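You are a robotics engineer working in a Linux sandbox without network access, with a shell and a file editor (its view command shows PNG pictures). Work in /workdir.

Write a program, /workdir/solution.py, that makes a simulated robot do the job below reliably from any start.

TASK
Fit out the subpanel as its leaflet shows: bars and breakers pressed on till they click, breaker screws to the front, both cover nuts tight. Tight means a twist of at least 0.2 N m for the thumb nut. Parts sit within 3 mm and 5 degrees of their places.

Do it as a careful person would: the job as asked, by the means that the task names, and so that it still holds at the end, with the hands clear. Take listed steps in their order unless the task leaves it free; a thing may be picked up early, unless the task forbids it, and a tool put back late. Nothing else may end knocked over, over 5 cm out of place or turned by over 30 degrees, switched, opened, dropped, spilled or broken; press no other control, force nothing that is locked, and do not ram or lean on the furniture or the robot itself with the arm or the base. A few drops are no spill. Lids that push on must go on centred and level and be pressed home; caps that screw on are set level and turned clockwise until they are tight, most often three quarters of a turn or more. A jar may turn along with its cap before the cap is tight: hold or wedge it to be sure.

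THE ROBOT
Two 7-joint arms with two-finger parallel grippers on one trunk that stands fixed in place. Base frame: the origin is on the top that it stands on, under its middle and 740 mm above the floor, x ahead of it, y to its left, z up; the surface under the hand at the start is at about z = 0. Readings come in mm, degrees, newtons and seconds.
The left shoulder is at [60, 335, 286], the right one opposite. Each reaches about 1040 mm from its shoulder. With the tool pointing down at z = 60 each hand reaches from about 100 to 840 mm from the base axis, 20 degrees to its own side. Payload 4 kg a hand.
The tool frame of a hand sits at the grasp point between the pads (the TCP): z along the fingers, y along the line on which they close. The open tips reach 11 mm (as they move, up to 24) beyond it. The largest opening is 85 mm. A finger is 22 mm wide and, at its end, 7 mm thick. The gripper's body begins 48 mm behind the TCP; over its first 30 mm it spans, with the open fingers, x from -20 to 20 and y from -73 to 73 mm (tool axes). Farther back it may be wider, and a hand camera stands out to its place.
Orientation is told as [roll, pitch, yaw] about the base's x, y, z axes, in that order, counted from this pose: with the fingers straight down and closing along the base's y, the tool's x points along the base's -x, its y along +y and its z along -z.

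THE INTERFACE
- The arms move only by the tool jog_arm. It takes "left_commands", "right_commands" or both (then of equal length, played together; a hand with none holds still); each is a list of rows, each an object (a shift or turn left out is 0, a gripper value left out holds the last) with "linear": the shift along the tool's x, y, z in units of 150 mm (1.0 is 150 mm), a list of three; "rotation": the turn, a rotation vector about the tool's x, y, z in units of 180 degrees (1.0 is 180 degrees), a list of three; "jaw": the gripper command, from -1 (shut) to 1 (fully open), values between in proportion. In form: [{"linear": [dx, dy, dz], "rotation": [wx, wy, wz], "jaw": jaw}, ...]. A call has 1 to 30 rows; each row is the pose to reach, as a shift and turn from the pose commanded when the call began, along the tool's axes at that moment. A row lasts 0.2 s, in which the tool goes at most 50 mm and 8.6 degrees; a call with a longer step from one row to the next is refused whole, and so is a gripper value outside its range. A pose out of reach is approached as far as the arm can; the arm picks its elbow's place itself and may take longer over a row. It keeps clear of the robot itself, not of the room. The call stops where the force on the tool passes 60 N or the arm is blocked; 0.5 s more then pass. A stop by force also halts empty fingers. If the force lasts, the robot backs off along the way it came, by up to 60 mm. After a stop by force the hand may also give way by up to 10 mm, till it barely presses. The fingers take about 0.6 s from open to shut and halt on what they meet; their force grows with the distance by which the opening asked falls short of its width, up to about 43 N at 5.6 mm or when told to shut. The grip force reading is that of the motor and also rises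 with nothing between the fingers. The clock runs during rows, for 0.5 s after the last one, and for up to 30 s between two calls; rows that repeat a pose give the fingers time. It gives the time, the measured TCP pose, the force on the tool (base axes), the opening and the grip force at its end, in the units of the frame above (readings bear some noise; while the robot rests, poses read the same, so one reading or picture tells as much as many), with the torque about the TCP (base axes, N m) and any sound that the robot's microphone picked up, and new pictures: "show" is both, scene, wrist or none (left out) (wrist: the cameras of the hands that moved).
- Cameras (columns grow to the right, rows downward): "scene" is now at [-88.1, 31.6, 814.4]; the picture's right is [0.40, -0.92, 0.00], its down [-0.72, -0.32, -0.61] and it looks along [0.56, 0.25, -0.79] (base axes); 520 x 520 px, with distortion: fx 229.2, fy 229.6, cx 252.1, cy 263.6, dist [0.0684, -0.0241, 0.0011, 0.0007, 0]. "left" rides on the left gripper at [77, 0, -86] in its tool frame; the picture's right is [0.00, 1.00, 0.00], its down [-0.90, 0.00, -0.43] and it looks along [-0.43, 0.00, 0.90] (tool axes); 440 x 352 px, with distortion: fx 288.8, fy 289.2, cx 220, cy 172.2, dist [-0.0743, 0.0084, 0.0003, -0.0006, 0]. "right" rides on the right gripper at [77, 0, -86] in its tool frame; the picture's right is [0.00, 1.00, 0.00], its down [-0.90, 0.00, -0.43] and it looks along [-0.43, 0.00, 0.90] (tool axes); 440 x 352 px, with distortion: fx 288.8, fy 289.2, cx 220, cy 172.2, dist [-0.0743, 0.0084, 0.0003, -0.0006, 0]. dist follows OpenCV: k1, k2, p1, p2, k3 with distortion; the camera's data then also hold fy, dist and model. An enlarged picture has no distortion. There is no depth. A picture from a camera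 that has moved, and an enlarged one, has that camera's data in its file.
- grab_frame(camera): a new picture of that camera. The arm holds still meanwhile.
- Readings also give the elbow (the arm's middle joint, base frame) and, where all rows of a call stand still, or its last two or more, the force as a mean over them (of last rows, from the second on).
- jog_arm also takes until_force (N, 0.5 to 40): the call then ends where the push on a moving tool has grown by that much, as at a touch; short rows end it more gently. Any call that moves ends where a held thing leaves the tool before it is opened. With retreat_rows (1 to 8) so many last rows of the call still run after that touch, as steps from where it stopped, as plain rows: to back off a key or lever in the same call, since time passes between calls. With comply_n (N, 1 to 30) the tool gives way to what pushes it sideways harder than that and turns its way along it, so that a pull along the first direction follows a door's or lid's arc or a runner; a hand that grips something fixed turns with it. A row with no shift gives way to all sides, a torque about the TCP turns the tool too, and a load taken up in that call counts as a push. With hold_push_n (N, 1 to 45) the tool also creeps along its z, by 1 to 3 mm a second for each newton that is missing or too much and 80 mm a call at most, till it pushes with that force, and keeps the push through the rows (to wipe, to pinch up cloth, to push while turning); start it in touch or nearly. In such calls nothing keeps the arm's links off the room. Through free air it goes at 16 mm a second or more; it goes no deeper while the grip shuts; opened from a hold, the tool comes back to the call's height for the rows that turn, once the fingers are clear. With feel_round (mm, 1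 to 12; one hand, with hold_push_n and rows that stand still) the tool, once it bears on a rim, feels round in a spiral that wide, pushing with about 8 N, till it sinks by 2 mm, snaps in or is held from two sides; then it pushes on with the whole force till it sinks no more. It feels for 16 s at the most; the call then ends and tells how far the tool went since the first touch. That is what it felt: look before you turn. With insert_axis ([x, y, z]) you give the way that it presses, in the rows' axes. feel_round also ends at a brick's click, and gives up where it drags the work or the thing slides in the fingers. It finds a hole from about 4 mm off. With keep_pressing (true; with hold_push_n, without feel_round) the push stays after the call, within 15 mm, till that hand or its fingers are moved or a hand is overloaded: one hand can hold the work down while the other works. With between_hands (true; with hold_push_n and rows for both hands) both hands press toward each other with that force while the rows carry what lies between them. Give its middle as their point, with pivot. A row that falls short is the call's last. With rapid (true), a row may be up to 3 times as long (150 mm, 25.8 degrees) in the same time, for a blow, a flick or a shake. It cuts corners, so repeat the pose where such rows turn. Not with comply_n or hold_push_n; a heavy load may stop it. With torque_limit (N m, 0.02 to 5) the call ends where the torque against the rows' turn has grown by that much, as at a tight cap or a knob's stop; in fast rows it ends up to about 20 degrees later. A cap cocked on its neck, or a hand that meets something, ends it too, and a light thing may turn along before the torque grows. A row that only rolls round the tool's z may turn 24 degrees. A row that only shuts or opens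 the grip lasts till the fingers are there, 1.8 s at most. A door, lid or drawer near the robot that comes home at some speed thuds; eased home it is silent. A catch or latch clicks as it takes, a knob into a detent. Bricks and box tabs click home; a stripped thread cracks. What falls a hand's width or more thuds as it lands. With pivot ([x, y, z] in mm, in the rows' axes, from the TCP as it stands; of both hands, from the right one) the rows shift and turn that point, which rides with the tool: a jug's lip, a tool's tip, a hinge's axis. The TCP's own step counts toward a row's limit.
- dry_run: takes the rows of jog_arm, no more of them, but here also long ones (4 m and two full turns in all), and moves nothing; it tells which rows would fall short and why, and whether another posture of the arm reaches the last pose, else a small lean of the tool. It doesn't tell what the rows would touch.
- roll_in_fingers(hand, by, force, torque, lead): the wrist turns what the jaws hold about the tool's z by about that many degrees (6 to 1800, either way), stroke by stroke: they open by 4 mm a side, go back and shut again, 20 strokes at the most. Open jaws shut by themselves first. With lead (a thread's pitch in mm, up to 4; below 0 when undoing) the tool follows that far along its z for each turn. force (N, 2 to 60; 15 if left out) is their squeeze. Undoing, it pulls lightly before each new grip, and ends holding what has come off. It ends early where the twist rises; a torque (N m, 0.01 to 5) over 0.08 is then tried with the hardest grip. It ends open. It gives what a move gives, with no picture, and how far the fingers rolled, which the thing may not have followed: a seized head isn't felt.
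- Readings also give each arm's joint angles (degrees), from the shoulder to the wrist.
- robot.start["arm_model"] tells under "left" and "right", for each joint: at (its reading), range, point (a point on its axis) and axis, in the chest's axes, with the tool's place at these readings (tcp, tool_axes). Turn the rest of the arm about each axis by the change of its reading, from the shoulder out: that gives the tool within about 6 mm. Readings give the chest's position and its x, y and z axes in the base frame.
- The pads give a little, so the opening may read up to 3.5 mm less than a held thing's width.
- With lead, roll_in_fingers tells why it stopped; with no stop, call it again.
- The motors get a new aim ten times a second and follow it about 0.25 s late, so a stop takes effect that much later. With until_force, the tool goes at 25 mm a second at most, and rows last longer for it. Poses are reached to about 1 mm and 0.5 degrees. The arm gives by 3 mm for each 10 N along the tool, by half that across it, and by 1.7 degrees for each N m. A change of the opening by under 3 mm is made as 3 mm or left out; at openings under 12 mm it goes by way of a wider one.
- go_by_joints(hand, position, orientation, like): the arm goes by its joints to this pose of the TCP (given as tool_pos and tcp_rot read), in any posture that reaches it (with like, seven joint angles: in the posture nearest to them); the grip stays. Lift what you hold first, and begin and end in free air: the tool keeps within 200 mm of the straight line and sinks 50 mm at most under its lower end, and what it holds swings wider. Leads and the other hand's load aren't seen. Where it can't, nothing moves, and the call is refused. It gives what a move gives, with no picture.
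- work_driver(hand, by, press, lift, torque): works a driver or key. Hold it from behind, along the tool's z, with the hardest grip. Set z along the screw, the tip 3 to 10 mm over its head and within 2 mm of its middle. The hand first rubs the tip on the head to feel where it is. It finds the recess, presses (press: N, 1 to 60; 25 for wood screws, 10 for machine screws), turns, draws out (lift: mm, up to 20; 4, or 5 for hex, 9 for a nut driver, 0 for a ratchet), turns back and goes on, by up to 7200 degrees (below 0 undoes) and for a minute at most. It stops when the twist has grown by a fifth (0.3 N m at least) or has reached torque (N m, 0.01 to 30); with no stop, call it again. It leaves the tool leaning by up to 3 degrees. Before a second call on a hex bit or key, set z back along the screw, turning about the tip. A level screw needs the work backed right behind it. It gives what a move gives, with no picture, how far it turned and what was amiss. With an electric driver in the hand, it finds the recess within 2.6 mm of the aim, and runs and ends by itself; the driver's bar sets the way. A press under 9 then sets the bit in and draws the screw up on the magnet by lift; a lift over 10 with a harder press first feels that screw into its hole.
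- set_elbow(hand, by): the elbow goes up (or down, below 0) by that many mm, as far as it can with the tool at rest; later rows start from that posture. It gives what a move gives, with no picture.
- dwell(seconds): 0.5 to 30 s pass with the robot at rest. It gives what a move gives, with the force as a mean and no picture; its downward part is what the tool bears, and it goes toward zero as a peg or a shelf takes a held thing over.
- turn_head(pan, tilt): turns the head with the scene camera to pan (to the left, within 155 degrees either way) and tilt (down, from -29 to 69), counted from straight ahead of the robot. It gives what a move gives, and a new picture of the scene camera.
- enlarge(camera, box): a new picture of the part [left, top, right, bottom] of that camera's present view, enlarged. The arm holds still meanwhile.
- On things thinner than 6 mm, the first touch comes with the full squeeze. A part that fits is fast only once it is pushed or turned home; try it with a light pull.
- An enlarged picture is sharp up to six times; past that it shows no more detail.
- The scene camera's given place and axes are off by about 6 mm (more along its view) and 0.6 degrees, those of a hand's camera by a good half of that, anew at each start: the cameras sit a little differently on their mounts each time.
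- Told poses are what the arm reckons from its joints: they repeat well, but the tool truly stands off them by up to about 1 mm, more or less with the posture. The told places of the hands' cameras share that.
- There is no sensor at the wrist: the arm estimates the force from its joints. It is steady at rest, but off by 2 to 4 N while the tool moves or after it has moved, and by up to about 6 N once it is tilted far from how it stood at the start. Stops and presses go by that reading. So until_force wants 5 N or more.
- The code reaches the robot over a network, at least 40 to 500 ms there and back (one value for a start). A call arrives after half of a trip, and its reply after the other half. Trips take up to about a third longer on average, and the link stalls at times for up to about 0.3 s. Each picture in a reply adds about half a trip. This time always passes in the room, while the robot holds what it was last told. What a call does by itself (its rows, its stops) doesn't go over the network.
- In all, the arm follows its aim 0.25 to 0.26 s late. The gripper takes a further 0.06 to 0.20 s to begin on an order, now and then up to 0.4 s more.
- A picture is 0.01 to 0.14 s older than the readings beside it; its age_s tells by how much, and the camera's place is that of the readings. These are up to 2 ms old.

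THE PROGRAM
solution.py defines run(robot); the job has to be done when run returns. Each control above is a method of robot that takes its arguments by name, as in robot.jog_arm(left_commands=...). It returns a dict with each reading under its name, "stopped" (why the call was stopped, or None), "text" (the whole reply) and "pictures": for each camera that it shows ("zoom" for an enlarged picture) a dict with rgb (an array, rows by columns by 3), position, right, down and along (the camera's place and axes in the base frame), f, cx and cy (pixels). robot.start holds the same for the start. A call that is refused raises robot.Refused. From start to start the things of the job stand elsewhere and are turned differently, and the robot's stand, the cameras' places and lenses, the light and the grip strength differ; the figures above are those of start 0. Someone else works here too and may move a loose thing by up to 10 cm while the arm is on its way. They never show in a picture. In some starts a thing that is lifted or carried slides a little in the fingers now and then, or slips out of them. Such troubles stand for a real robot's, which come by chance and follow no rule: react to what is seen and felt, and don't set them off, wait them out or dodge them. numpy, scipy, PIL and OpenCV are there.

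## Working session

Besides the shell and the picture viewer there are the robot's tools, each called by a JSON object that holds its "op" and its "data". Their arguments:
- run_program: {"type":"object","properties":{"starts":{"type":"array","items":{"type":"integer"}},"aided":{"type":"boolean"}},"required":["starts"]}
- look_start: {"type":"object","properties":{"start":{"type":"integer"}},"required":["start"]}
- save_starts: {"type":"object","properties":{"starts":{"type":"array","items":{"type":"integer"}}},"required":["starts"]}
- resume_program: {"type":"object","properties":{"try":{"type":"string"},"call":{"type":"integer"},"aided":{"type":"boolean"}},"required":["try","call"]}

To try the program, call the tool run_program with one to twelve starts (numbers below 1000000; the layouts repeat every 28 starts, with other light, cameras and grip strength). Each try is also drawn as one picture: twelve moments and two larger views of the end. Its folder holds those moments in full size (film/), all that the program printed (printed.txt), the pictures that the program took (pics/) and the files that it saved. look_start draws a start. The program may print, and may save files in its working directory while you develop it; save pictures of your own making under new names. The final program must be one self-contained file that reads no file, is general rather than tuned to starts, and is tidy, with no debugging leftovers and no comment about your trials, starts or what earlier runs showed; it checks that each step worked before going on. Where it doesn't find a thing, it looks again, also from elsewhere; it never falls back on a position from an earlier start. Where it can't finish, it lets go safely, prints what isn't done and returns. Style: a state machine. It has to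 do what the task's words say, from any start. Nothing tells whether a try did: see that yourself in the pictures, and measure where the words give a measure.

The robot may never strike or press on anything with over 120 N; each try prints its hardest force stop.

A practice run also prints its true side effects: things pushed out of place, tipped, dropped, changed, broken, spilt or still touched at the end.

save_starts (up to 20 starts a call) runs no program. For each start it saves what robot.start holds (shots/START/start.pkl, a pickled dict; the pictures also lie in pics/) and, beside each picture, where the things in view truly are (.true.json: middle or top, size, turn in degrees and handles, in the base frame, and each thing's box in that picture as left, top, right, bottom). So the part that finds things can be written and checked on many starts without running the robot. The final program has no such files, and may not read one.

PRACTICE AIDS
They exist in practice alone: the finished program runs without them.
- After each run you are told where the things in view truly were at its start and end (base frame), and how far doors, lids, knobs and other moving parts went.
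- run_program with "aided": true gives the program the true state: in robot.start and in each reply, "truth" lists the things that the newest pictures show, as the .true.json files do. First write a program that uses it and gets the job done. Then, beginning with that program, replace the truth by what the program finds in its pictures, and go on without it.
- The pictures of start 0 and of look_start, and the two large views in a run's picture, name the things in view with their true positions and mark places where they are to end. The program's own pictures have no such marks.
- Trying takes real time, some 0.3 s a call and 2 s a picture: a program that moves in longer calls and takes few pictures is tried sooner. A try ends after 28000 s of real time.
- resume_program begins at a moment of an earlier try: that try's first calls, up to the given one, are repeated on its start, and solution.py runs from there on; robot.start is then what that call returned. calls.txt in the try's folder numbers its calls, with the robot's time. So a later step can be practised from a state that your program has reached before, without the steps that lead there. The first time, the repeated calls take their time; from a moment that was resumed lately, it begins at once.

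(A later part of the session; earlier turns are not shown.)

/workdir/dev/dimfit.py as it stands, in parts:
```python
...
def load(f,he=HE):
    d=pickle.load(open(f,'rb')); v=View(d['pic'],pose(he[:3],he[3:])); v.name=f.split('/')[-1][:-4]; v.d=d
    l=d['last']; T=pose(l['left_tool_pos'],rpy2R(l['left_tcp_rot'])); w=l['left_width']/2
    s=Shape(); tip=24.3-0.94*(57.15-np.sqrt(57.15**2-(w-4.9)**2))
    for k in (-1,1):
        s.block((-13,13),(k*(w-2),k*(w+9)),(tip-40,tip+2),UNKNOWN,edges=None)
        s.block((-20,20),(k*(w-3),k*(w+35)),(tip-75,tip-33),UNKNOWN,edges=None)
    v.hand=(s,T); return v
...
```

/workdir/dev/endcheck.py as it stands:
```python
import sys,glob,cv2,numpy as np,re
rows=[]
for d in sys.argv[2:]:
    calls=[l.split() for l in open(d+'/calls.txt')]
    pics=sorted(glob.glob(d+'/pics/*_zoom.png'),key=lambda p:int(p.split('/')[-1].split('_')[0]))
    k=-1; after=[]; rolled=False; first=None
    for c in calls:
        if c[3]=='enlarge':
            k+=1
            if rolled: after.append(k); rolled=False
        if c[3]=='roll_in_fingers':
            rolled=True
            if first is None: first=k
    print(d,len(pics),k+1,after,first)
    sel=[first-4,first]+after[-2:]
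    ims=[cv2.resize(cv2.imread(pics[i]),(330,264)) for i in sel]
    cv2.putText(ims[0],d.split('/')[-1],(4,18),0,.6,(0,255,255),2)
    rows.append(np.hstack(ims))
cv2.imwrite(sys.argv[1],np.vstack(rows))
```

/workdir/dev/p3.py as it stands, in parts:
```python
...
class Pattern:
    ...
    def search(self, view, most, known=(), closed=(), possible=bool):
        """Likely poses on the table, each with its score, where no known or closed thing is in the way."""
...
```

View /workdir/tmp/end2.png

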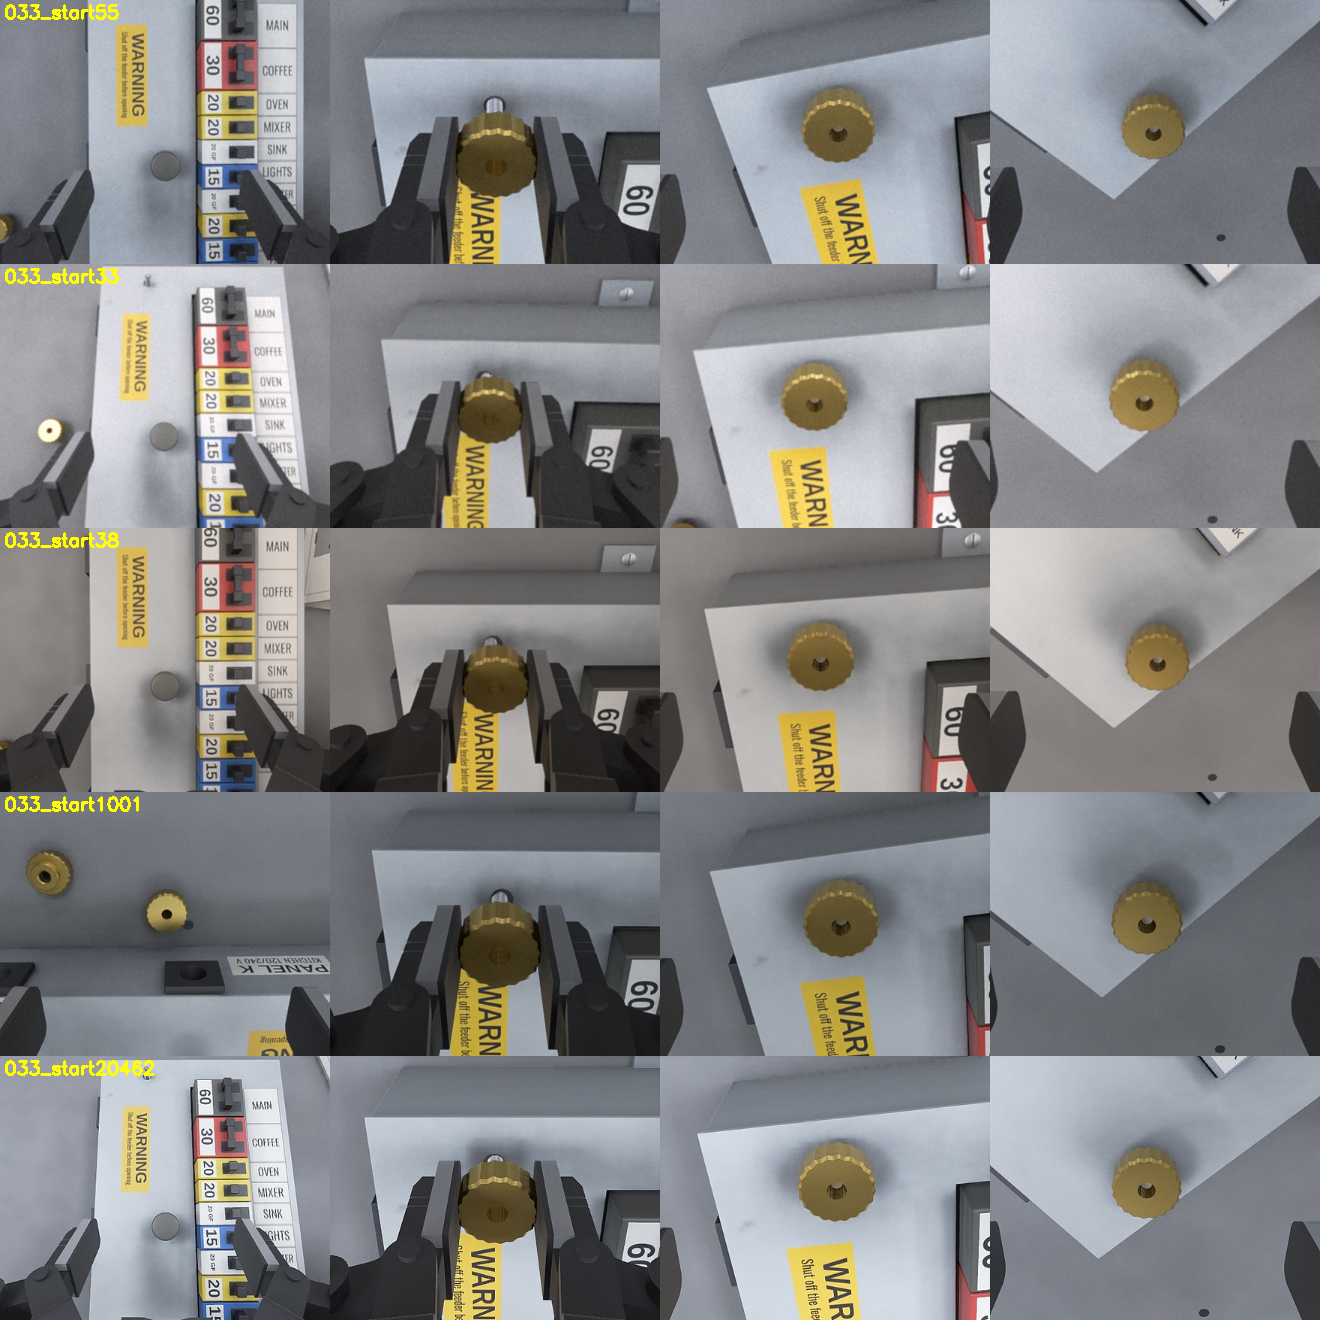

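```bash
cd /workdir; python - <<'E'
import glob,cv2,numpy as np
d='runs/033_start20462'
pics=sorted(glob.glob(d+'/pics/*_zoom.png'),key=lambda p:int(p.split('/')[-1].split('_')[0]))
sel=pics[10:82]
ims=[]
for i,p in enumerate(sel):
    im=cv2.resize(cv2.imread(p),(165,132),interpolation=cv2.INTER_AREA); cv2.putText(im,p.split('/')[-1][:3],(2,12),0,.42,(0,255,255),1); ims.append(im)
cv2.imwrite('tmp/m20462.png',np.vstack([np.hstack(ims[k:k+9]) for k in range(0,72,9)]))
E
```

```text
(no output)
```

{"op": "run_program", "data": {"starts": [2801,5602,8406,11207,14008,16809]}}

```text
start 2801: the program ran to its end; ended at 1575 s after 736 calls; force stops 0; side effects: none; picture: runs/034_start2801/film.png
truly, at the start (base frame, mm): cable grommet middle [704.0, 420.0, 14.0], turned -152.0 degrees; cable grommet middle [710.0, 363.0, 14.0], turned 177.0 degrees; cable grommet middle [530.0, 434.0, 14.0], turned -166.0 degrees; subpanel cover middle [237.0, 252.0, 12.0], turned -80.0 degrees; neutral bar middle [432.0, 329.0, 12.0], turned 178.0 degrees; ground bar middle [607.0, 341.0, 12.0], turned -175.0 degrees; main breaker middle [779.0, 113.0, 34.0], turned -172.0 degrees; red double breaker middle [848.0, 375.0, 34.0], turned 171.0 degrees; yellow breaker middle [914.0, 279.0, 34.0], turned -167.0 degrees; yellow breaker middle [766.0, 374.0, 34.0], turned -164.0 degrees; white breaker middle [963.0, 111.0, 34.0], turned -151.0 degrees; blue breaker middle [772.0, 255.0, 34.0], turned -157.0 degrees; white breaker middle [901.0, 377.0, 34.0], turned -177.0 degrees; yellow breaker middle [853.0, 154.0, 34.0], turned -172.0 degrees; blue breaker middle [975.0, 271.0, 34.0], turned 152.0 degrees; blue breaker middle [894.0, 136.0, 34.0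], turned 179.0 degrees
truly, at the end (base frame, mm): cable grommet middle [550.0, 304.0, 42.0], turned 180.0 degrees; cable grommet middle [441.0, 303.0, 42.0], turned -180.0 degrees; cable grommet middle [660.0, 304.0, 42.0], turned 180.0 degrees; subpanel cover middle [549.0, 216.0, 68.0], turned 180.0 degrees; neutral bar middle [615.0, 268.0, 34.0], turned 180.0 degrees; ground bar middle [485.0, 268.0, 34.0], turned 180.0 degrees; main breaker middle [664.0, 193.0, 48.0], turned 180.0 degrees; red double breaker middle [626.0, 193.0, 48.0], turned -180.0 degrees; yellow breaker middle [502.0, 193.0, 48.0], turned -180.0 degrees; yellow breaker middle [598.0, 193.0, 48.0], turned 180.0 degrees; white breaker middle [522.0, 193.0, 48.0], turned -180.0 degrees; blue breaker middle [541.0, 193.0, 48.0], turned -180.0 degrees; white breaker middle [560.0, 193.0, 48.0], turned -180.0 degrees; yellow breaker middle [579.0, 193.0, 48.0], turned 180.0 degrees; blue breaker middle [464.0, 193.0, 48.0], turned 180.0 degrees; blue breaker middle [483.0, 193.0, 48.0], turned -180.0 degrees
Trouble in insert: the neutral bar won't go home
Trouble in insert: the neutral bar won't go home
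Trouble in align: the nut sits badly in the fingers
The subpanel is fitted out.

start 5602: the program ran to its end; ended at 1502 s after 590 calls; force stops 0; side effects: none; picture: runs/034_start5602/film.png
truly, at the start (base frame, mm): cable grommet middle [774.0, 348.0, 14.0], turned -150.0 degrees; cable grommet middle [621.0, 425.0, 14.0], turned -175.0 degrees; cable grommet middle [551.0, 409.0, 14.0], turned -153.0 degrees; subpanel cover middle [251.0, 256.0, 12.0], turned -84.0 degrees; neutral bar middle [488.0, 328.0, 12.0], turned 164.0 degrees; ground bar middle [616.0, 351.0, 12.0], turned 173.0 degrees; main breaker middle [737.0, 108.0, 34.0], turned -178.0 degrees; red double breaker middle [837.0, 378.0, 34.0], turned -166.0 degrees; yellow breaker middle [920.0, 250.0, 34.0], turned 175.0 degrees; yellow breaker middle [729.0, 379.0, 34.0], turned -178.0 degrees; white breaker middle [1021.0, 228.0, 34.0], turned -165.0 degrees; blue breaker middle [764.0, 266.0, 34.0], turned -170.0 degrees; white breaker middle [918.0, 353.0, 34.0], turned 171.0 degrees; yellow breaker middle [822.0, 163.0, 34.0], turned 172.0 degrees; blue breaker middle [1011.0, 135.0, 34.0], turned -150.0 degrees; blue breaker middle [953.0, 125.0, 34.0], turned -179.0 degrees
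truly, at the end (base frame, mm): cable grommet middle [440.0, 304.0, 42.0], turned 180.0 degrees; cable grommet middle [551.0, 303.0, 42.0], turned -180.0 degrees; cable grommet middle [660.0, 303.0, 42.0], turned 180.0 degrees; subpanel cover middle [550.0, 215.0, 68.0], turned -180.0 degrees; neutral bar middle [615.0, 268.0, 34.0], turned 180.0 degrees; ground bar middle [485.0, 268.0, 34.0], turned 180.0 degrees; main breaker middle [664.0, 193.0, 48.0], turned 180.0 degrees; red double breaker middle [626.0, 193.0, 48.0], turned 180.0 degrees; yellow breaker middle [502.0, 193.0, 48.0], turned -180.0 degrees; yellow breaker middle [598.0, 193.0, 48.0], turned 180.0 degrees; white breaker middle [522.0, 193.0, 48.0], turned 180.0 degrees; blue breaker middle [541.0, 193.0, 48.0], turned 180.0 degrees; white breaker middle [560.0, 193.0, 48.0], turned 180.0 degrees; yellow breaker middle [579.0, 193.0, 48.0], turned 180.0 degrees; blue breaker middle [464.0, 193.0, 48.0], turned 180.0 degrees; blue breaker middle [483.0, 193.0, 48.0], turned -180.0 degrees
The subpanel is fitted out.

start 8406: the program ran to its end; ended at 1362 s after 580 calls; force stops 0; side effects: none; picture: runs/034_start8406/film.png
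truly, at the start (base frame, mm): cable grommet middle [686.0, 392.0, 14.0], turned 174.0 degrees; cable grommet middle [612.0, 408.0, 14.0], turned -166.0 degrees; cable grommet middle [482.0, 421.0, 14.0], turned -158.0 degrees; subpanel cover middle [244.0, 269.0, 12.0], turned -92.0 degrees; neutral bar middle [428.0, 364.0, 12.0], turned 179.0 degrees; ground bar middle [594.0, 355.0, 12.0], turned -177.0 degrees; main breaker middle [735.0, 255.0, 34.0], turned 179.0 degrees; red double breaker middle [845.0, 362.0, 34.0], turned -168.0 degrees; yellow breaker middle [892.0, 252.0, 34.0], turned -169.0 degrees; yellow breaker middle [760.0, 371.0, 34.0], turned 177.0 degrees; white breaker middle [1004.0, 167.0, 34.0], turned -161.0 degrees; blue breaker middle [802.0, 215.0, 34.0], turned -178.0 degrees; white breaker middle [903.0, 373.0, 34.0], turned 174.0 degrees; yellow breaker middle [870.0, 148.0, 34.0], turned -176.0 degrees; blue breaker middle [1006.0, 268.0, 34.0], turned -162.0 degrees; blue breaker middle [951.0, 182.0, 34.0], turned 179.0 degrees
truly, at the end (base frame, mm): cable grommet middle [440.0, 304.0, 42.0], turned -180.0 degrees; cable grommet middle [550.0, 303.0, 42.0], turned -180.0 degrees; cable grommet middle [660.0, 303.0, 42.0], turned 180.0 degrees; subpanel cover middle [550.0, 215.0, 68.0], turned -180.0 degrees; neutral bar middle [615.0, 268.0, 34.0], turned 180.0 degrees; ground bar middle [485.0, 268.0, 34.0], turned 180.0 degrees; main breaker middle [664.0, 193.0, 48.0], turned 180.0 degrees; red double breaker middle [626.0, 193.0, 48.0], turned 180.0 degrees; yellow breaker middle [502.0, 193.0, 48.0], turned -180.0 degrees; yellow breaker middle [598.0, 193.0, 48.0], turned -180.0 degrees; white breaker middle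 [522.0, 193.0, 48.0], turned 180.0 degrees; blue breaker middle [541.0, 193.0, 48.0], turned -180.0 degrees; white breaker middle [560.0, 193.0, 48.0], turned 180.0 degrees; yellow breaker middle [579.0, 193.0, 48.0], turned -180.0 degrees; blue breaker middle [464.0, 193.0, 48.0], turned 180.0 degrees; blue breaker middle [483.0, 193.0, 48.0], turned 180.0 degrees
The subpanel is fitted out.

start 11207: the program ran to its end; ended at 1365 s after 578 calls; force stops 0; side effects: none; picture: runs/034_start11207/film.png
truly, at the start (base frame, mm): cable grommet middle [690.0, 419.0, 14.0], turned -175.0 degrees; cable grommet middle [525.0, 440.0, 14.0], turned 177.0 degrees; cable grommet middle [621.0, 432.0, 14.0], turned -147.0 degrees; subpanel cover middle [226.0, 261.0, 12.0], turned -87.0 degrees; neutral bar middle [484.0, 358.0, 12.0], turned -173.0 degrees; ground bar middle [638.0, 349.0, 12.0], turned -160.0 degrees; main breaker middle [798.0, 152.0, 34.0], turned -174.0 degrees; red double breaker middle [854.0, 379.0, 34.0], turned 170.0 degrees; yellow breaker middle [901.0, 274.0, 34.0], turned -174.0 degrees; yellow breaker middle [762.0, 400.0, 34.0], turned -160.0 degrees; white breaker middle [964.0, 142.0, 34.0], turned -176.0 degrees; blue breaker middle [772.0, 249.0, 34.0], turned -164.0 degrees; white breaker middle [912.0, 379.0, 34.0], turned 176.0 degrees; yellow breaker middle [860.0, 163.0, 34.0], turned 178.0 degrees; blue breaker middle [1000.0, 245.0, 34.0], turned 165.0 degrees; blue breaker middle [909.0, 174.0, 34.0], turned -180.0 degrees
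truly, at the end (base frame, mm): cable grommet middle [440.0, 303.0, 42.0], turned -180.0 degrees; cable grommet middle [660.0, 304.0, 42.0], turned 180.0 degrees; cable grommet middle [550.0, 303.0, 42.0], turned -180.0 degrees; subpanel cover middle [549.0, 215.0, 68.0], turned 180.0 degrees; neutral bar middle [615.0, 268.0, 34.0], turned 180.0 degrees; ground bar middle [485.0, 268.0, 34.0], turned -180.0 degrees; main breaker middle [664.0, 193.0, 48.0], turned 180.0 degrees; red double breaker middle [626.0, 193.0, 48.0], turned 180.0 degrees; yellow breaker middle [502.0, 193.0, 48.0], turned -180.0 degrees; yellow breaker middle [598.0, 193.0, 48.0], turned -180.0 degrees; white breaker middle [522.0, 193.0, 48.0], turned 180.0 degrees; blue breaker middle [541.0, 193.0, 48.0], turned -180.0 degrees; white breaker middle [560.0, 193.0, 48.0], turned 180.0 degrees; yellow breaker middle [579.0, 193.0, 48.0], turned 180.0 degrees; blue breaker middle [464.0, 193.0, 48.0], turned 180.0 degrees; blue breaker middle [483.0, 193.0, 48.0], turned -180.0 degrees
Trouble in carry: stopped in row 6 (left hand): the held thing left the tool; the commanded pose is now the measured one
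Trouble in stroke: the finger tips missed the ground bar
The subpanel is fitted out.

start 14008: the program ran to its end; ended at 1320 s after 596 calls; force stops 0; side effects: none; picture: runs/034_start14008/film.png
truly, at the start (base frame, mm): cable grommet middle [699.0, 352.0, 14.0], turned -144.0 degrees; cable grommet middle [656.0, 406.0, 14.0], turned -158.0 degrees; cable grommet middle [532.0, 435.0, 14.0], turned -169.0 degrees; subpanel cover middle [269.0, 269.0, 12.0], turned -94.0 degrees; neutral bar middle [467.0, 330.0, 12.0], turned 177.0 degrees; ground bar middle [596.0, 325.0, 12.0], turned 167.0 degrees; main breaker middle [793.0, 152.0, 34.0], turned -171.0 degrees; red double breaker middle [857.0, 381.0, 34.0], turned 171.0 degrees; yellow breaker middle [910.0, 269.0, 34.0], turned -177.0 degrees; yellow breaker middle [799.0, 356.0, 34.0], turned -180.0 degrees; white breaker middle [1007.0, 253.0, 34.0], turned 173.0 degrees; blue breaker middle [751.0, 263.0, 34.0], turned -175.0 degrees; white breaker middle [931.0, 400.0, 34.0], turned -178.0 degrees; yellow breaker middle [865.0, 152.0, 34.0], turned 165.0 degrees; blue breaker middle [958.0, 275.0, 34.0], turned -174.0 degrees; blue breaker middle [920.0, 164.0, 34.0], turned 175.0 degrees
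truly, at the end (base frame, mm): cable grommet middle [440.0, 303.0, 42.0], turned -180.0 degrees; cable grommet middle [550.0, 303.0, 42.0], turned 180.0 degrees; cable grommet middle [660.0, 303.0, 42.0], turned 180.0 degrees; subpanel cover middle [551.0, 215.0, 68.0], turned 180.0 degrees; neutral bar middle [615.0, 268.0, 34.0], turned -180.0 degrees; ground bar middle [485.0, 268.0, 34.0], turned -180.0 degrees; main breaker middle [664.0, 193.0, 48.0], turned -180.0 degrees; red double breaker middle [626.0, 193.0, 48.0], turned 180.0 degrees; yellow breaker middle [502.0, 193.0, 48.0], turned -180.0 degrees; yellow breaker middle [598.0, 193.0, 48.0], turned 180.0 degrees; white breaker middle [522.0, 193.0, 48.0], turned -180.0 degrees; blue breaker middle [541.0, 193.0, 48.0], turned -180.0 degrees; white breaker middle [560.0, 193.0, 48.0], turned -180.0 degrees; yellow breaker middle [579.0, 193.0, 48.0], turned 180.0 degrees; blue breaker middle [464.0, 193.0, 48.0], turned 180.0 degrees; blue breaker middle [483.0, 193.0, 48.0], turned 180.0 degrees
Trouble in carry: stopped in row 4 (left hand): the held thing left the tool; the commanded pose is now the measured one
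The subpanel is fitted out.

start 16809: the program ran to its end; ended at 1157 s after 703 calls; force stops 0; side effects: subpanel cover on the floor; picture: runs/034_start16809/film.png
truly, at the start (base frame, mm): cable grommet middle [699.0, 400.0, 14.0], turned -161.0 degrees; cable grommet middle [700.0, 361.0, 14.0], turned 174.0 degrees; cable grommet middle [617.0, 431.0, 14.0], turned -153.0 degrees; subpanel cover middle [268.0, 271.0, 12.0], turned -96.0 degrees; neutral bar middle [460.0, 327.0, 12.0], turned 177.0 degrees; ground bar middle [605.0, 340.0, 12.0], turned -171.0 degrees; main breaker middle [782.0, 160.0, 34.0], turned 174.0 degrees; red double breaker middle [842.0, 362.0, 34.0], turned 166.0 degrees; yellow breaker middle [908.0, 246.0, 34.0], turned 169.0 degrees; yellow breaker middle [753.0, 373.0, 34.0], turned -161.0 degrees; white breaker middle [1019.0, 201.0, 34.0], turned -162.0 degrees; blue breaker middle [761.0, 278.0, 34.0], turned -148.0 degrees; white breaker middle [901.0, 362.0, 34.0], turned -178.0 degrees; yellow breaker middle [859.0, 167.0, 34.0], turned -176.0 degrees; blue breaker middle [958.0, 263.0, 34.0], turned -175.0 degrees; blue breaker middle [925.0, 150.0, 34.0], turned 179.0 degrees
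truly, at the end (base frame, mm): cable grommet middle [440.0, 303.0, 42.0], turned 180.0 degrees; cable grommet middle [550.0, 303.0, 42.0], turned 180.0 degrees; cable grommet middle [660.0, 303.0, 42.0], turned -180.0 degrees; subpanel cover middle [320.0, 906.0, -732.0], turned 169.0 degrees; neutral bar middle [615.0, 268.0, 34.0], turned -180.0 degrees; ground bar middle [485.0, 268.0, 34.0], turned -180.0 degrees; main breaker middle [664.0, 193.0, 48.0], turned 180.0 degrees; red double breaker middle [626.0, 193.0, 48.0], turned 180.0 degrees; yellow breaker middle [502.0, 193.0, 48.0], turned -180.0 degrees; yellow breaker middle [598.0, 193.0, 48.0], turned 180.0 degrees; white breaker middle [522.0, 193.0, 48.0], turned 180.0 degrees; blue breaker middle [541.0, 193.0, 48.0], turned 180.0 degrees; white breaker middle [560.0, 193.0, 48.0], turned 180.0 degrees; yellow breaker middle [579.0, 193.0, 48.0], turned 180.0 degrees; blue breaker middle [464.0, 193.0, 48.0], turned 180.0 degrees; blue breaker middle [483.0, 193.0, 48.0], turned 180.0 degrees
Trouble in carry: stopped in row 12 (left hand): the held thing left the tool; the commanded pose is now the measured one
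Trouble in choose: no cover was found that can be grasped
Trouble in choose: no cover was found that can be grasped
Trouble in choose: no cover was found that can be grasped
Not done: cover, nut, nut
```

```bash
cd /workdir; python dev/endcheck.py tmp/end3.png runs/034_start2801 runs/034_start5602 runs/034_start8406 runs/034_start11207 runs/034_start14008; d=runs/034_start16809; ls $d/film; python - <<'E'
import glob,json
d='/workdir/runs/034_start16809'
calls=[l.split() for l in open(d+'/calls.txt')]
pics=sorted(glob.glob(d+'/pics/*_zoom.png'),key=lambda p:int(p.split('/')[-1].split('_')[0]))
k=0
for c in calls:
    if c[3]=='enlarge':
        j=json.load(open(pics[k][:-3]+'json'))
        if 88<k<112: print(k,c[0],c[1],pics[k].split('/')[-1],j.get('position'),j.get('along'),round(j.get('f',0)))
        k+=1
E
```

```text
runs/034_start2801 130 130 [124, 129] 123
runs/034_start5602 115 115 [109, 114] 108
runs/034_start8406 111 111 [102, 110] 101
runs/034_start11207 108 108 [102, 107] 101
runs/034_start14008 112 112 [106, 111] 105
00_0s.png
01_38s.png
02_105s.png
03_148s.png
04_213s.png
05_297s.png
06_369s.png
07_511s.png
08_708s.png
09_879s.png
10_1032s.png
11_1157s.png
89 461 764.7 508_zoom.png [779.1, 314.3, 151.5] [-0.2975, 0.3032, -0.9053] 489
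90 466 772.3 513_zoom.png [517.6, 192.8, 244.0] [-0.4258, -0.0018, -0.9048] 352
91 469 777.0 516_zoom.png [514.4, 191.5, 180.0] [-0.4255, -0.0014, -0.905] 318
92 481 794.4 529_zoom.png [869.3, 261.2, 227.8] [-0.0928, 0.0059, -0.9957] 295
93 484 799.0 532_zoom.png [869.5, 262.7, 175.2] [-0.0927, 0.0058, -0.9957] 567
94 489 807.2 537_zoom.png [456.4, 193.1, 267.7] [-0.092, 0.0017, -0.9957] 426
95 492 811.9 540_zoom.png [452.8, 192.0, 205.5] [-0.0926, 0.0021, -0.9957] 408
96 500 825.0 548_zoom.png [238.5, 279.1, 234.5] [0.0274, 0.1673, -0.9856] 267
97 503 831.2 552_zoom.png [239.6, 279.5, 151.4] [0.015, 0.1613, -0.9868] 267
98 512 849.7 561_zoom.png [481.6, 319.4, 338.2] [-0.0059, 0.0022, -1.0] 267
99 515 855.8 564_zoom.png [590.4, 442.4, 252.1] [-0.1446, -0.4022, -0.9041] 267
100 518 861.0 567_zoom.png [662.0, 299.7, 339.0] [-0.0083, -0.0027, -1.0] 267
101 521 865.4 570_zoom.png [438.8, 259.4, 377.0] [-0.4279, 0.0024, -0.9038] 267
102 524 869.4 573_zoom.png [530.6, 385.7, 249.0] [-0.0045, -0.0016, -1.0] 267
103 527 874.7 576_zoom.png [440.9, 443.2, 251.4] [-0.1426, -0.4041, -0.9035] 267
104 530 880.1 580_zoom.png [531.4, 159.7, 248.7] [-0.0066, 0.0022, -1.0] 267
105 533 885.5 583_zoom.png [741.5, 442.2, 253.0] [-0.1455, -0.4005, -0.9047] 267
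106 536 890.6 586_zoom.png [444.6, 384.3, 244.6] [-0.1793, 0.0045, -0.9838] 267
107 539 894.9 589_zoom.png [661.7, 384.7, 249.3] [-0.0086, 0.0011, -1.0] 267
108 542 899.3 592_zoom.png [802.1, 249.4, 349.1] [-0.0083, -0.0002, -1.0] 267
109 545 904.4 595_zoom.png [444.5, 159.6, 243.8] [-0.1774, 0.0039, -0.9841] 267
110 548 908.7 598_zoom.png [660.9, 159.6, 249.1] [-0.0033, 0.0017, -1.0] 267
111 551 913.6 601_zoom.png [440.0, 329.6, 267.1] [-0.5772, 0.0015, -0.8166] 267
```

View /workdir/runs/034_start16809/film.png

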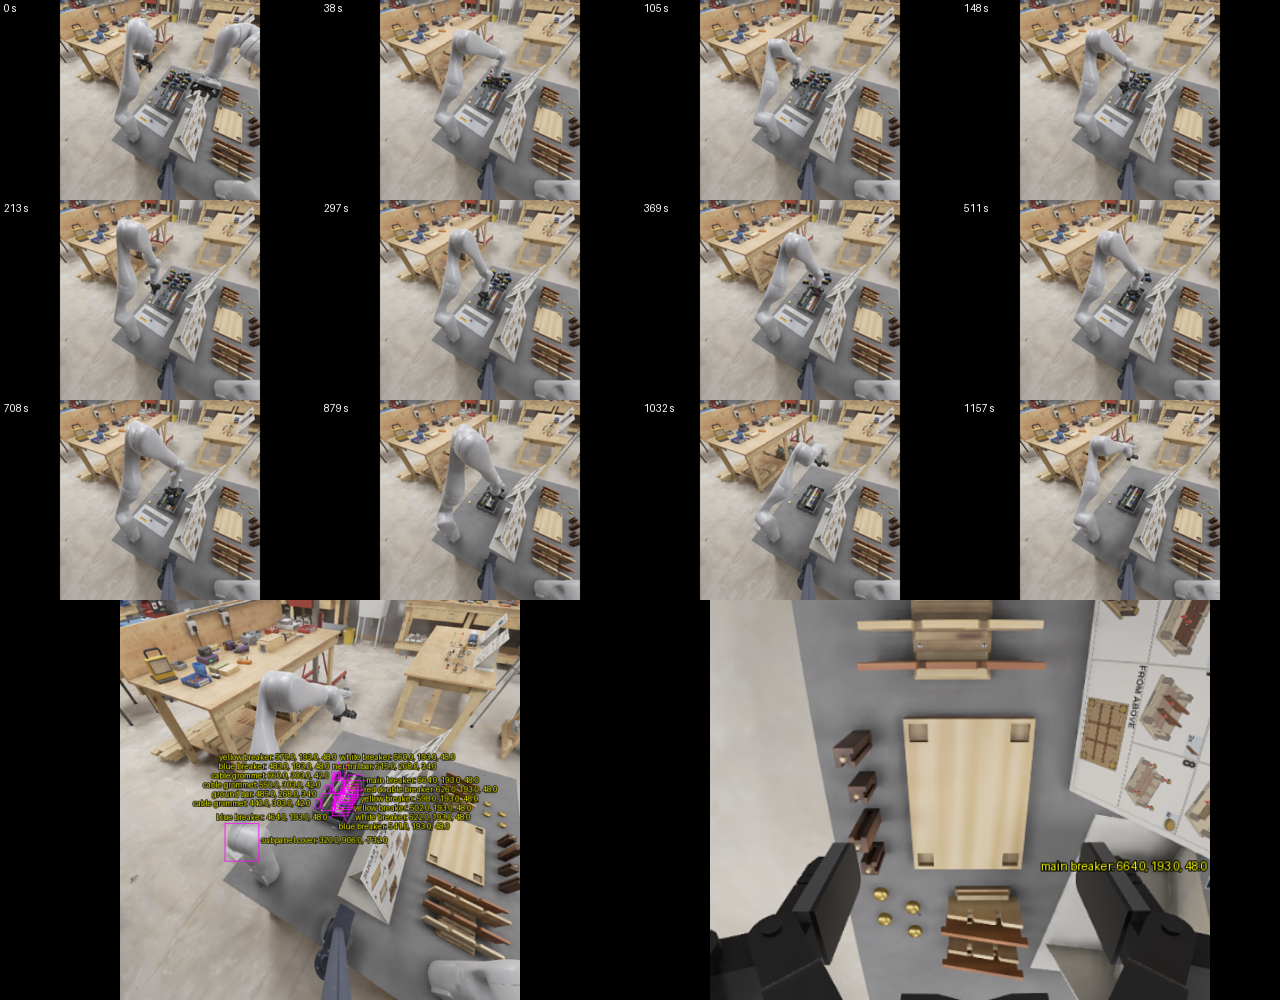

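```bash
cd /workdir; d=runs/034_start16809; sed -n 497,512p $d/calls.txt; python - <<'E'
import cv2,numpy as np
d='/workdir/runs/034_start16809/pics/'
cv2.imwrite('/workdir/tmp/c.png',np.hstack([cv2.resize(cv2.imread(d+n+'_zoom.png'),(440,352)) for n in ('548','552','561')]))
E
cat $d/pics/552_zoom.json; echo; for r in 028_start3 028_start11 028_start12; do awk '/^grasp \[cover/{f=1} /^align \[cover/{f=0} f' runs/$r/log.txt | cut -c1-210 | tail -9; done
```

```text
497 819.1 s jog_arm
498 820.3 s jog_arm
499 824.9 s jog_arm
500 825.0 s enlarge
501 826.9 s jog_arm
502 831.1 s jog_arm
503 831.2 s enlarge
504 832.7 s jog_arm
505 834.7 s jog_arm
506 836.6 s jog_arm
507 839.8 s jog_arm
508 842.6 s jog_arm
509 845.4 s go_by_joints
510 848.4 s jog_arm
511 849.6 s dwell
512 849.7 s enlarge
{"position": [239.6, 279.5, 151.4], "right": [0.9931, -0.1168, -0.0039], "down": [-0.1159, -0.98, -0.1619], "along": [0.015, 0.1613, -0.9868], "f": 267.1, "cx": 219.4, "cy": 171.4, "age_s": 0.039}
   489 t=887 jog_2 p=[236.5 268.9  37.5] s=84 l=[35. -4.] e=[ 0.2  0.3 -0.7] F=[-3.  -3.8  2.9] w=21.6 g=43.5 j=[83, 46, 37, 138, -2, 28, -131]  
carry [cover #18] t=887 effort=2
   490 t=888 jog_3 p=[236.6 269.1  38.7] s=84 l=[35. -4.] e=[ 0.3  0.5 -1.5] F=[-2.8 -3.3 -1.6] w=21.6 g=43.9 j=[83, 45, 37, 138, -2, 28, -131]  
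   491 t=890 jog_6 p=[236.  268.7 130.1] s=84 l=[35. -4.] e=[-0.3  0.1 -0.8] F=[-2.2 -3.7 -1.4] w=21.6 g=43.4 j=[93, 29, 50, 136, 8, 47, -133]  
   492 t=895 jog_22 p=[780.2 335.6 368.9] s=-0 l=[  0. -45.] e=[ 0.2  0.6 -1.1] F=[-1.9 -1.7 -1.6] w=21.6 g=43.4 j=[13, 28, 22, 76, -22, 33, 17]  
   493 t=898 go_b p=[780.4 335.6 369.9] s=0 l=[  0. -45.] e=[ 0.4  0.6 -0.1] F=[-3.  -1.5 -1.4] w=21.6 g=43.3 j=[-1, 28, 0, 75, -1, 32, 1]  
   494 t=901 jog_12 p=[542.3 242.1 131. ] s=0 l=[  0. -35.] e=[ 0.  -0.2  0.3] F=[-1.8 -2.2 -1.6] w=21.6 g=43.4 j=[32, 26, 22, 129, 2, -7, -18]  
   look v100_carry f=267 call 495
     held cover change [ 0.8 -1.1  0.2][ 0.2 -0.3  0.1] supports [0.81, 0.43, 0.43, 0.29]
   look v102_grasp f=267 call 535
     measure cover score 0.92 sight 0.41 moved [-0.2  0.4  0.1][-0.2 -0.  -0. ]
   536 t=931 jog_2 p=[240.  237.8  38.4] s=84 l=[25. -3.] e=[ 0.1  0.2 -0.3] F=[ 0.4 -0.7  0.1] w=21.6 g=41.1 j=[70, 36, 23, 139, 11, 25, -144]  
carry [cover #18] t=931 effort=2
   537 t=932 jog_3 p=[240.2 238.1  39.3] s=84 l=[25. -3.] e=[ 0.3  0.5 -1.4] F=[ 0.1 -1.1 -3.1] w=21.6 g=41.3 j=[70, 36, 23, 139, 11, 25, -144]  
   538 t=934 jog_6 p=[239.3 238.1 131.8] s=84 l=[25. -3.] e=[-0.6  0.5 -0.2] F=[-0.6 -1.  -4.1] w=21.6 g=40.6 j=[75, 18, 27, 134, 14, 47, -143]  
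   539 t=938 jog_16 p=[544.6 242.2 130.9] s=0 l=[  0. -25.] e=[-0.1  0.1 -0.5] F=[-0.4  2.5 -2.7] w=21.6 g=41.0 j=[17, 25, 4, 119, 22, 12, -34]  
   look v103_carry f=267 call 540
     held cover change [ 0.7 -0.7  0.4][ 0.3 -0.1  0.1] supports [0.75, 0.5, 0.5, 0.26]
   536 t=871 jog_2 p=[183.5 256.8  38.1] s=90 l=[35.  0.] e=[-0.4  0.5  0.2] F=[-1.3  0.8 -1.3] w=21.8 g=39.2 j=[91, 46, 38, 139, -13, 33, -132]  
carry [cover #18] t=871 effort=2
   537 t=872 jog_3 p=[183.5 257.   39.2] s=90 l=[35.  0.] e=[-0.4  0.7 -0.7] F=[-1.1  1.3 -5.7] w=21.8 g=38.8 j=[91, 46, 38, 139, -13, 33, -132]  
   538 t=874 jog_6 p=[183.6 256.9 131.2] s=90 l=[35.  0.] e=[-0.3  0.6 -0.1] F=[-1.   2.5 -4.3] w=21.1 g=39.2 j=[101, 29, 51, 136, 0, 52, -139]  
   539 t=880 jog_23 p=[779.4 334.4 369.9] s=-0 l=[  0. -45.] e=[-0.6 -0.6 -0.1] F=[-3.1  2.8 -2.7] w=21.1 g=39.5 j=[13, 28, 23, 76, -23, 34, 17]  
   540 t=882 go_b p=[780.2 334.7 370.4] s=0 l=[ -0. -45.] e=[ 0.2 -0.3  0.4] F=[-1.4  4.  -3.6] w=21.1 g=38.4 j=[-1, 28, 0, 75, -1, 33, 1]  
   541 t=884 jog_11 p=[542.6 245.1 130.9] s=0 l=[  0. -35.] e=[ 0.1  1.6 -0.6] F=[-1.7  2.7 -1.9] w=21.1 g=38.9 j=[31, 26, 21, 129, 2, -7, -17]  
   look v104_carry f=267 call 542
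     held cover change [ 1.1  1.2 -5.6][ 2.   0.6 -0.3] supports [0.5, 0.5, 0.88, 0.88]
```

View /workdir/tmp/c.png

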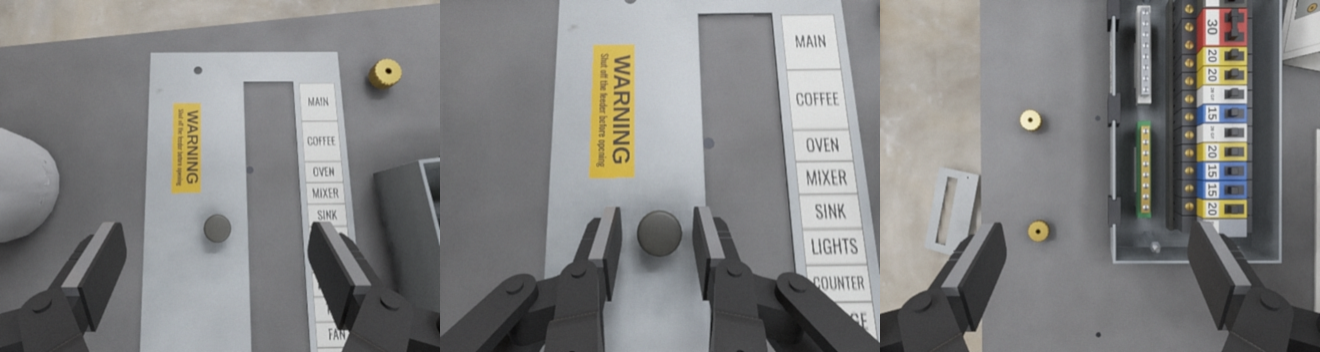

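```bash
cd /workdir; python - <<'E'
import glob,re
from collections import Counter
n=Counter(); tot=Counter()
for f in sorted(glob.glob('runs/02[6-9]*/log.txt')+glob.glob('runs/030*/log.txt')):
    L=open(f).read().split('\n'); state=''
    for i,l in enumerate(L):
        m=re.match(r'(\w+) \[(.*) #',l)
        if m: state,kind=m.groups(); tot[state]+=1
        if ' go_b ' in l:
            n[state]+=1
            if state in('carry','align','set_down'):
                j=re.search(r'p=\[.*?\] s=\S+ l=\[.*?\]',L[i-2]); print(f.split('/')[1],state,kind,j and j.group(0),re.search(r'j=\[.*?\]',L[i-2]).group(0) if j else '')
print(n,tot['carry'],tot['align'],tot['set_down'])
E
cat dev/d2.py | head -40
```

```text
026_start0 carry neutral bar p=[766.9 336.2 364.6] s=-5 l=[ -1. -42.] j=[-16, 30, -25, 74, 20, 37, -8]
026_start2 carry grommet p=[639.6 403.3 132.5] s=89 l=[40. -1.] j=[34, 58, 46, 74, 3, 60, -95]
026_start2 carry white p=[947.2 344.2 115.8] s=-26 l=[-20. -40.] j=[-20, 78, -55, 33, 32, 41, 30]
026_start6 carry grommet p=[649.  432.8 130.6] s=-46 l=[-32. -31.] j=[-59, 58, -51, 92, -4, 31, 79]
026_start6 carry white p=[754.1 337.5 361.8] s=-10 l=[ -2. -39.] j=[-12, 28, -15, 74, 7, 40, 6]
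028_start12 carry cover p=[183.6 256.9 131.2] s=90 l=[35.  0.] j=[101, 29, 51, 136, 0, 52, -139]
028_start13 carry cover p=[224.6 239.6 131.7] s=91 l=[25.  1.] j=[90, 22, 48, 135, 2, 48, -135]
028_start17 carry cover p=[229.4 247.8 130.5] s=78 l=[34. -7.] j=[102, 30, 53, 135, 5, 48, -130]
028_start3 carry cover p=[236.  268.7 130.1] s=84 l=[35. -4.] j=[93, 29, 50, 136, 8, 47, -133]
029_start18 carry cover p=[185.1 232.2 131.4] s=89 l=[30. -0.] j=[104, 26, 53, 135, -2, 52, -137]
029_start19 carry white p=[953.9 382.8 115.5] s=-28 l=[-26. -49.] j=[-26, 78, -46, 39, 0, 30, 58]
029_start19 carry cover p=[208.  245.  130.8] s=93 l=[30.  1.] j=[96, 27, 52, 135, 0, 51, -136]
029_start2 carry blue p=[382.9 384.4 158.7] s=-0 l=[-0.  0.] j=[-48, 22, -49, 119, 22, 48, -14]
030_start0 carry grommet p=[612.  338.6 120.4] s=-103 l=[-14.   3.] j=[-32, 57, -52, 72, 29, 70, 88]
030_start0 carry cover p=[222.2 222.4 134.5] s=88 l=[25. -0.] j=[67, 18, 13, 132, 14, 51, -152]
030_start18 carry cover p=[185.  232.3 132.4] s=89 l=[30. -0.] j=[82, 20, 22, 135, 10, 53, -155]
030_start19 carry grommet p=[635.8 335.8 121.1] s=-97 l=[-15.   2.] j=[-29, 57, -47, 68, 25, 69, 86]
030_start19 carry cover p=[207.8 244.6 132.4] s=93 l=[30.  2.] j=[96, 26, 52, 134, 0, 52, -136]
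030_start4 carry yellow p=[1002.7  389.2  156.3] s=-24 l=[-24. -55.] j=[-21, 82, -47, 24, 2, 33, 54]
030_start4 carry cover p=[228.4 254.5 132.3] s=84 l=[35. -3.] j=[98, 30, 53, 134, 4, 50, -132]
Counter({'inspect': 85, 'search': 31, 'prepare': 24, 'carry': 20, 'find_box': 18}) 515 370 153


# ================================================================ development: forced drops
_rng=np.random.default_rng(int(_time.time()*1000)%100000); _dropped=set(); _carry=Job.carry
def carry(self):
    m,arm=self.move,self.arm; key=len(self.steps); fam=FAMILY[m.part.kind]
    if key not in _dropped and m.part.upright and _rng.random()<{'breaker':.45,'grommet':.5,'bar':.8,'nut':.7,'cover':.5}[fam]:
        _dropped.add(key); DEV.state='carry'; arm.shift((0,0,2),2)
        if self.world.escape(m.part).any(): arm.shift(self.world.escape(m.part),2)
        arm.shift((0,0,_rng.uniform(30,45)),15)
        a=0 if fam=='cover' else _rng.choice([-1,1])*_rng.uniform(0,{'breaker':22,'bar':45,'grommet':30,'nut':25}[fam])
        axis=m.part.pose[:3,1 if fam=='breaker' else 0]; c=arm.aim[:3,3]
        T=pose(c,a*axis)@pose(-c)@arm.aim
        if self.world.room(placed(T,hand_points(m.width,m.width+12)),[p for p in self.world.loose])[0][0]>5 and np.isfinite(strain(T)): arm.go(T,step=10)
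        else: a=0
        arm.grip(m.width+12); arm.grip(m.width+12)
        L(f'FORCED DROP {m.part.kind} tilt {a:.0f}'); print(f'[drop {m.part.kind} tilt {a:.0f} call {DEV.calls} view {DEV.n}]',end=' ')
        raise Trouble('forced')
    return _carry(self)
carry.__name__='carry'; Job.carry=carry
```

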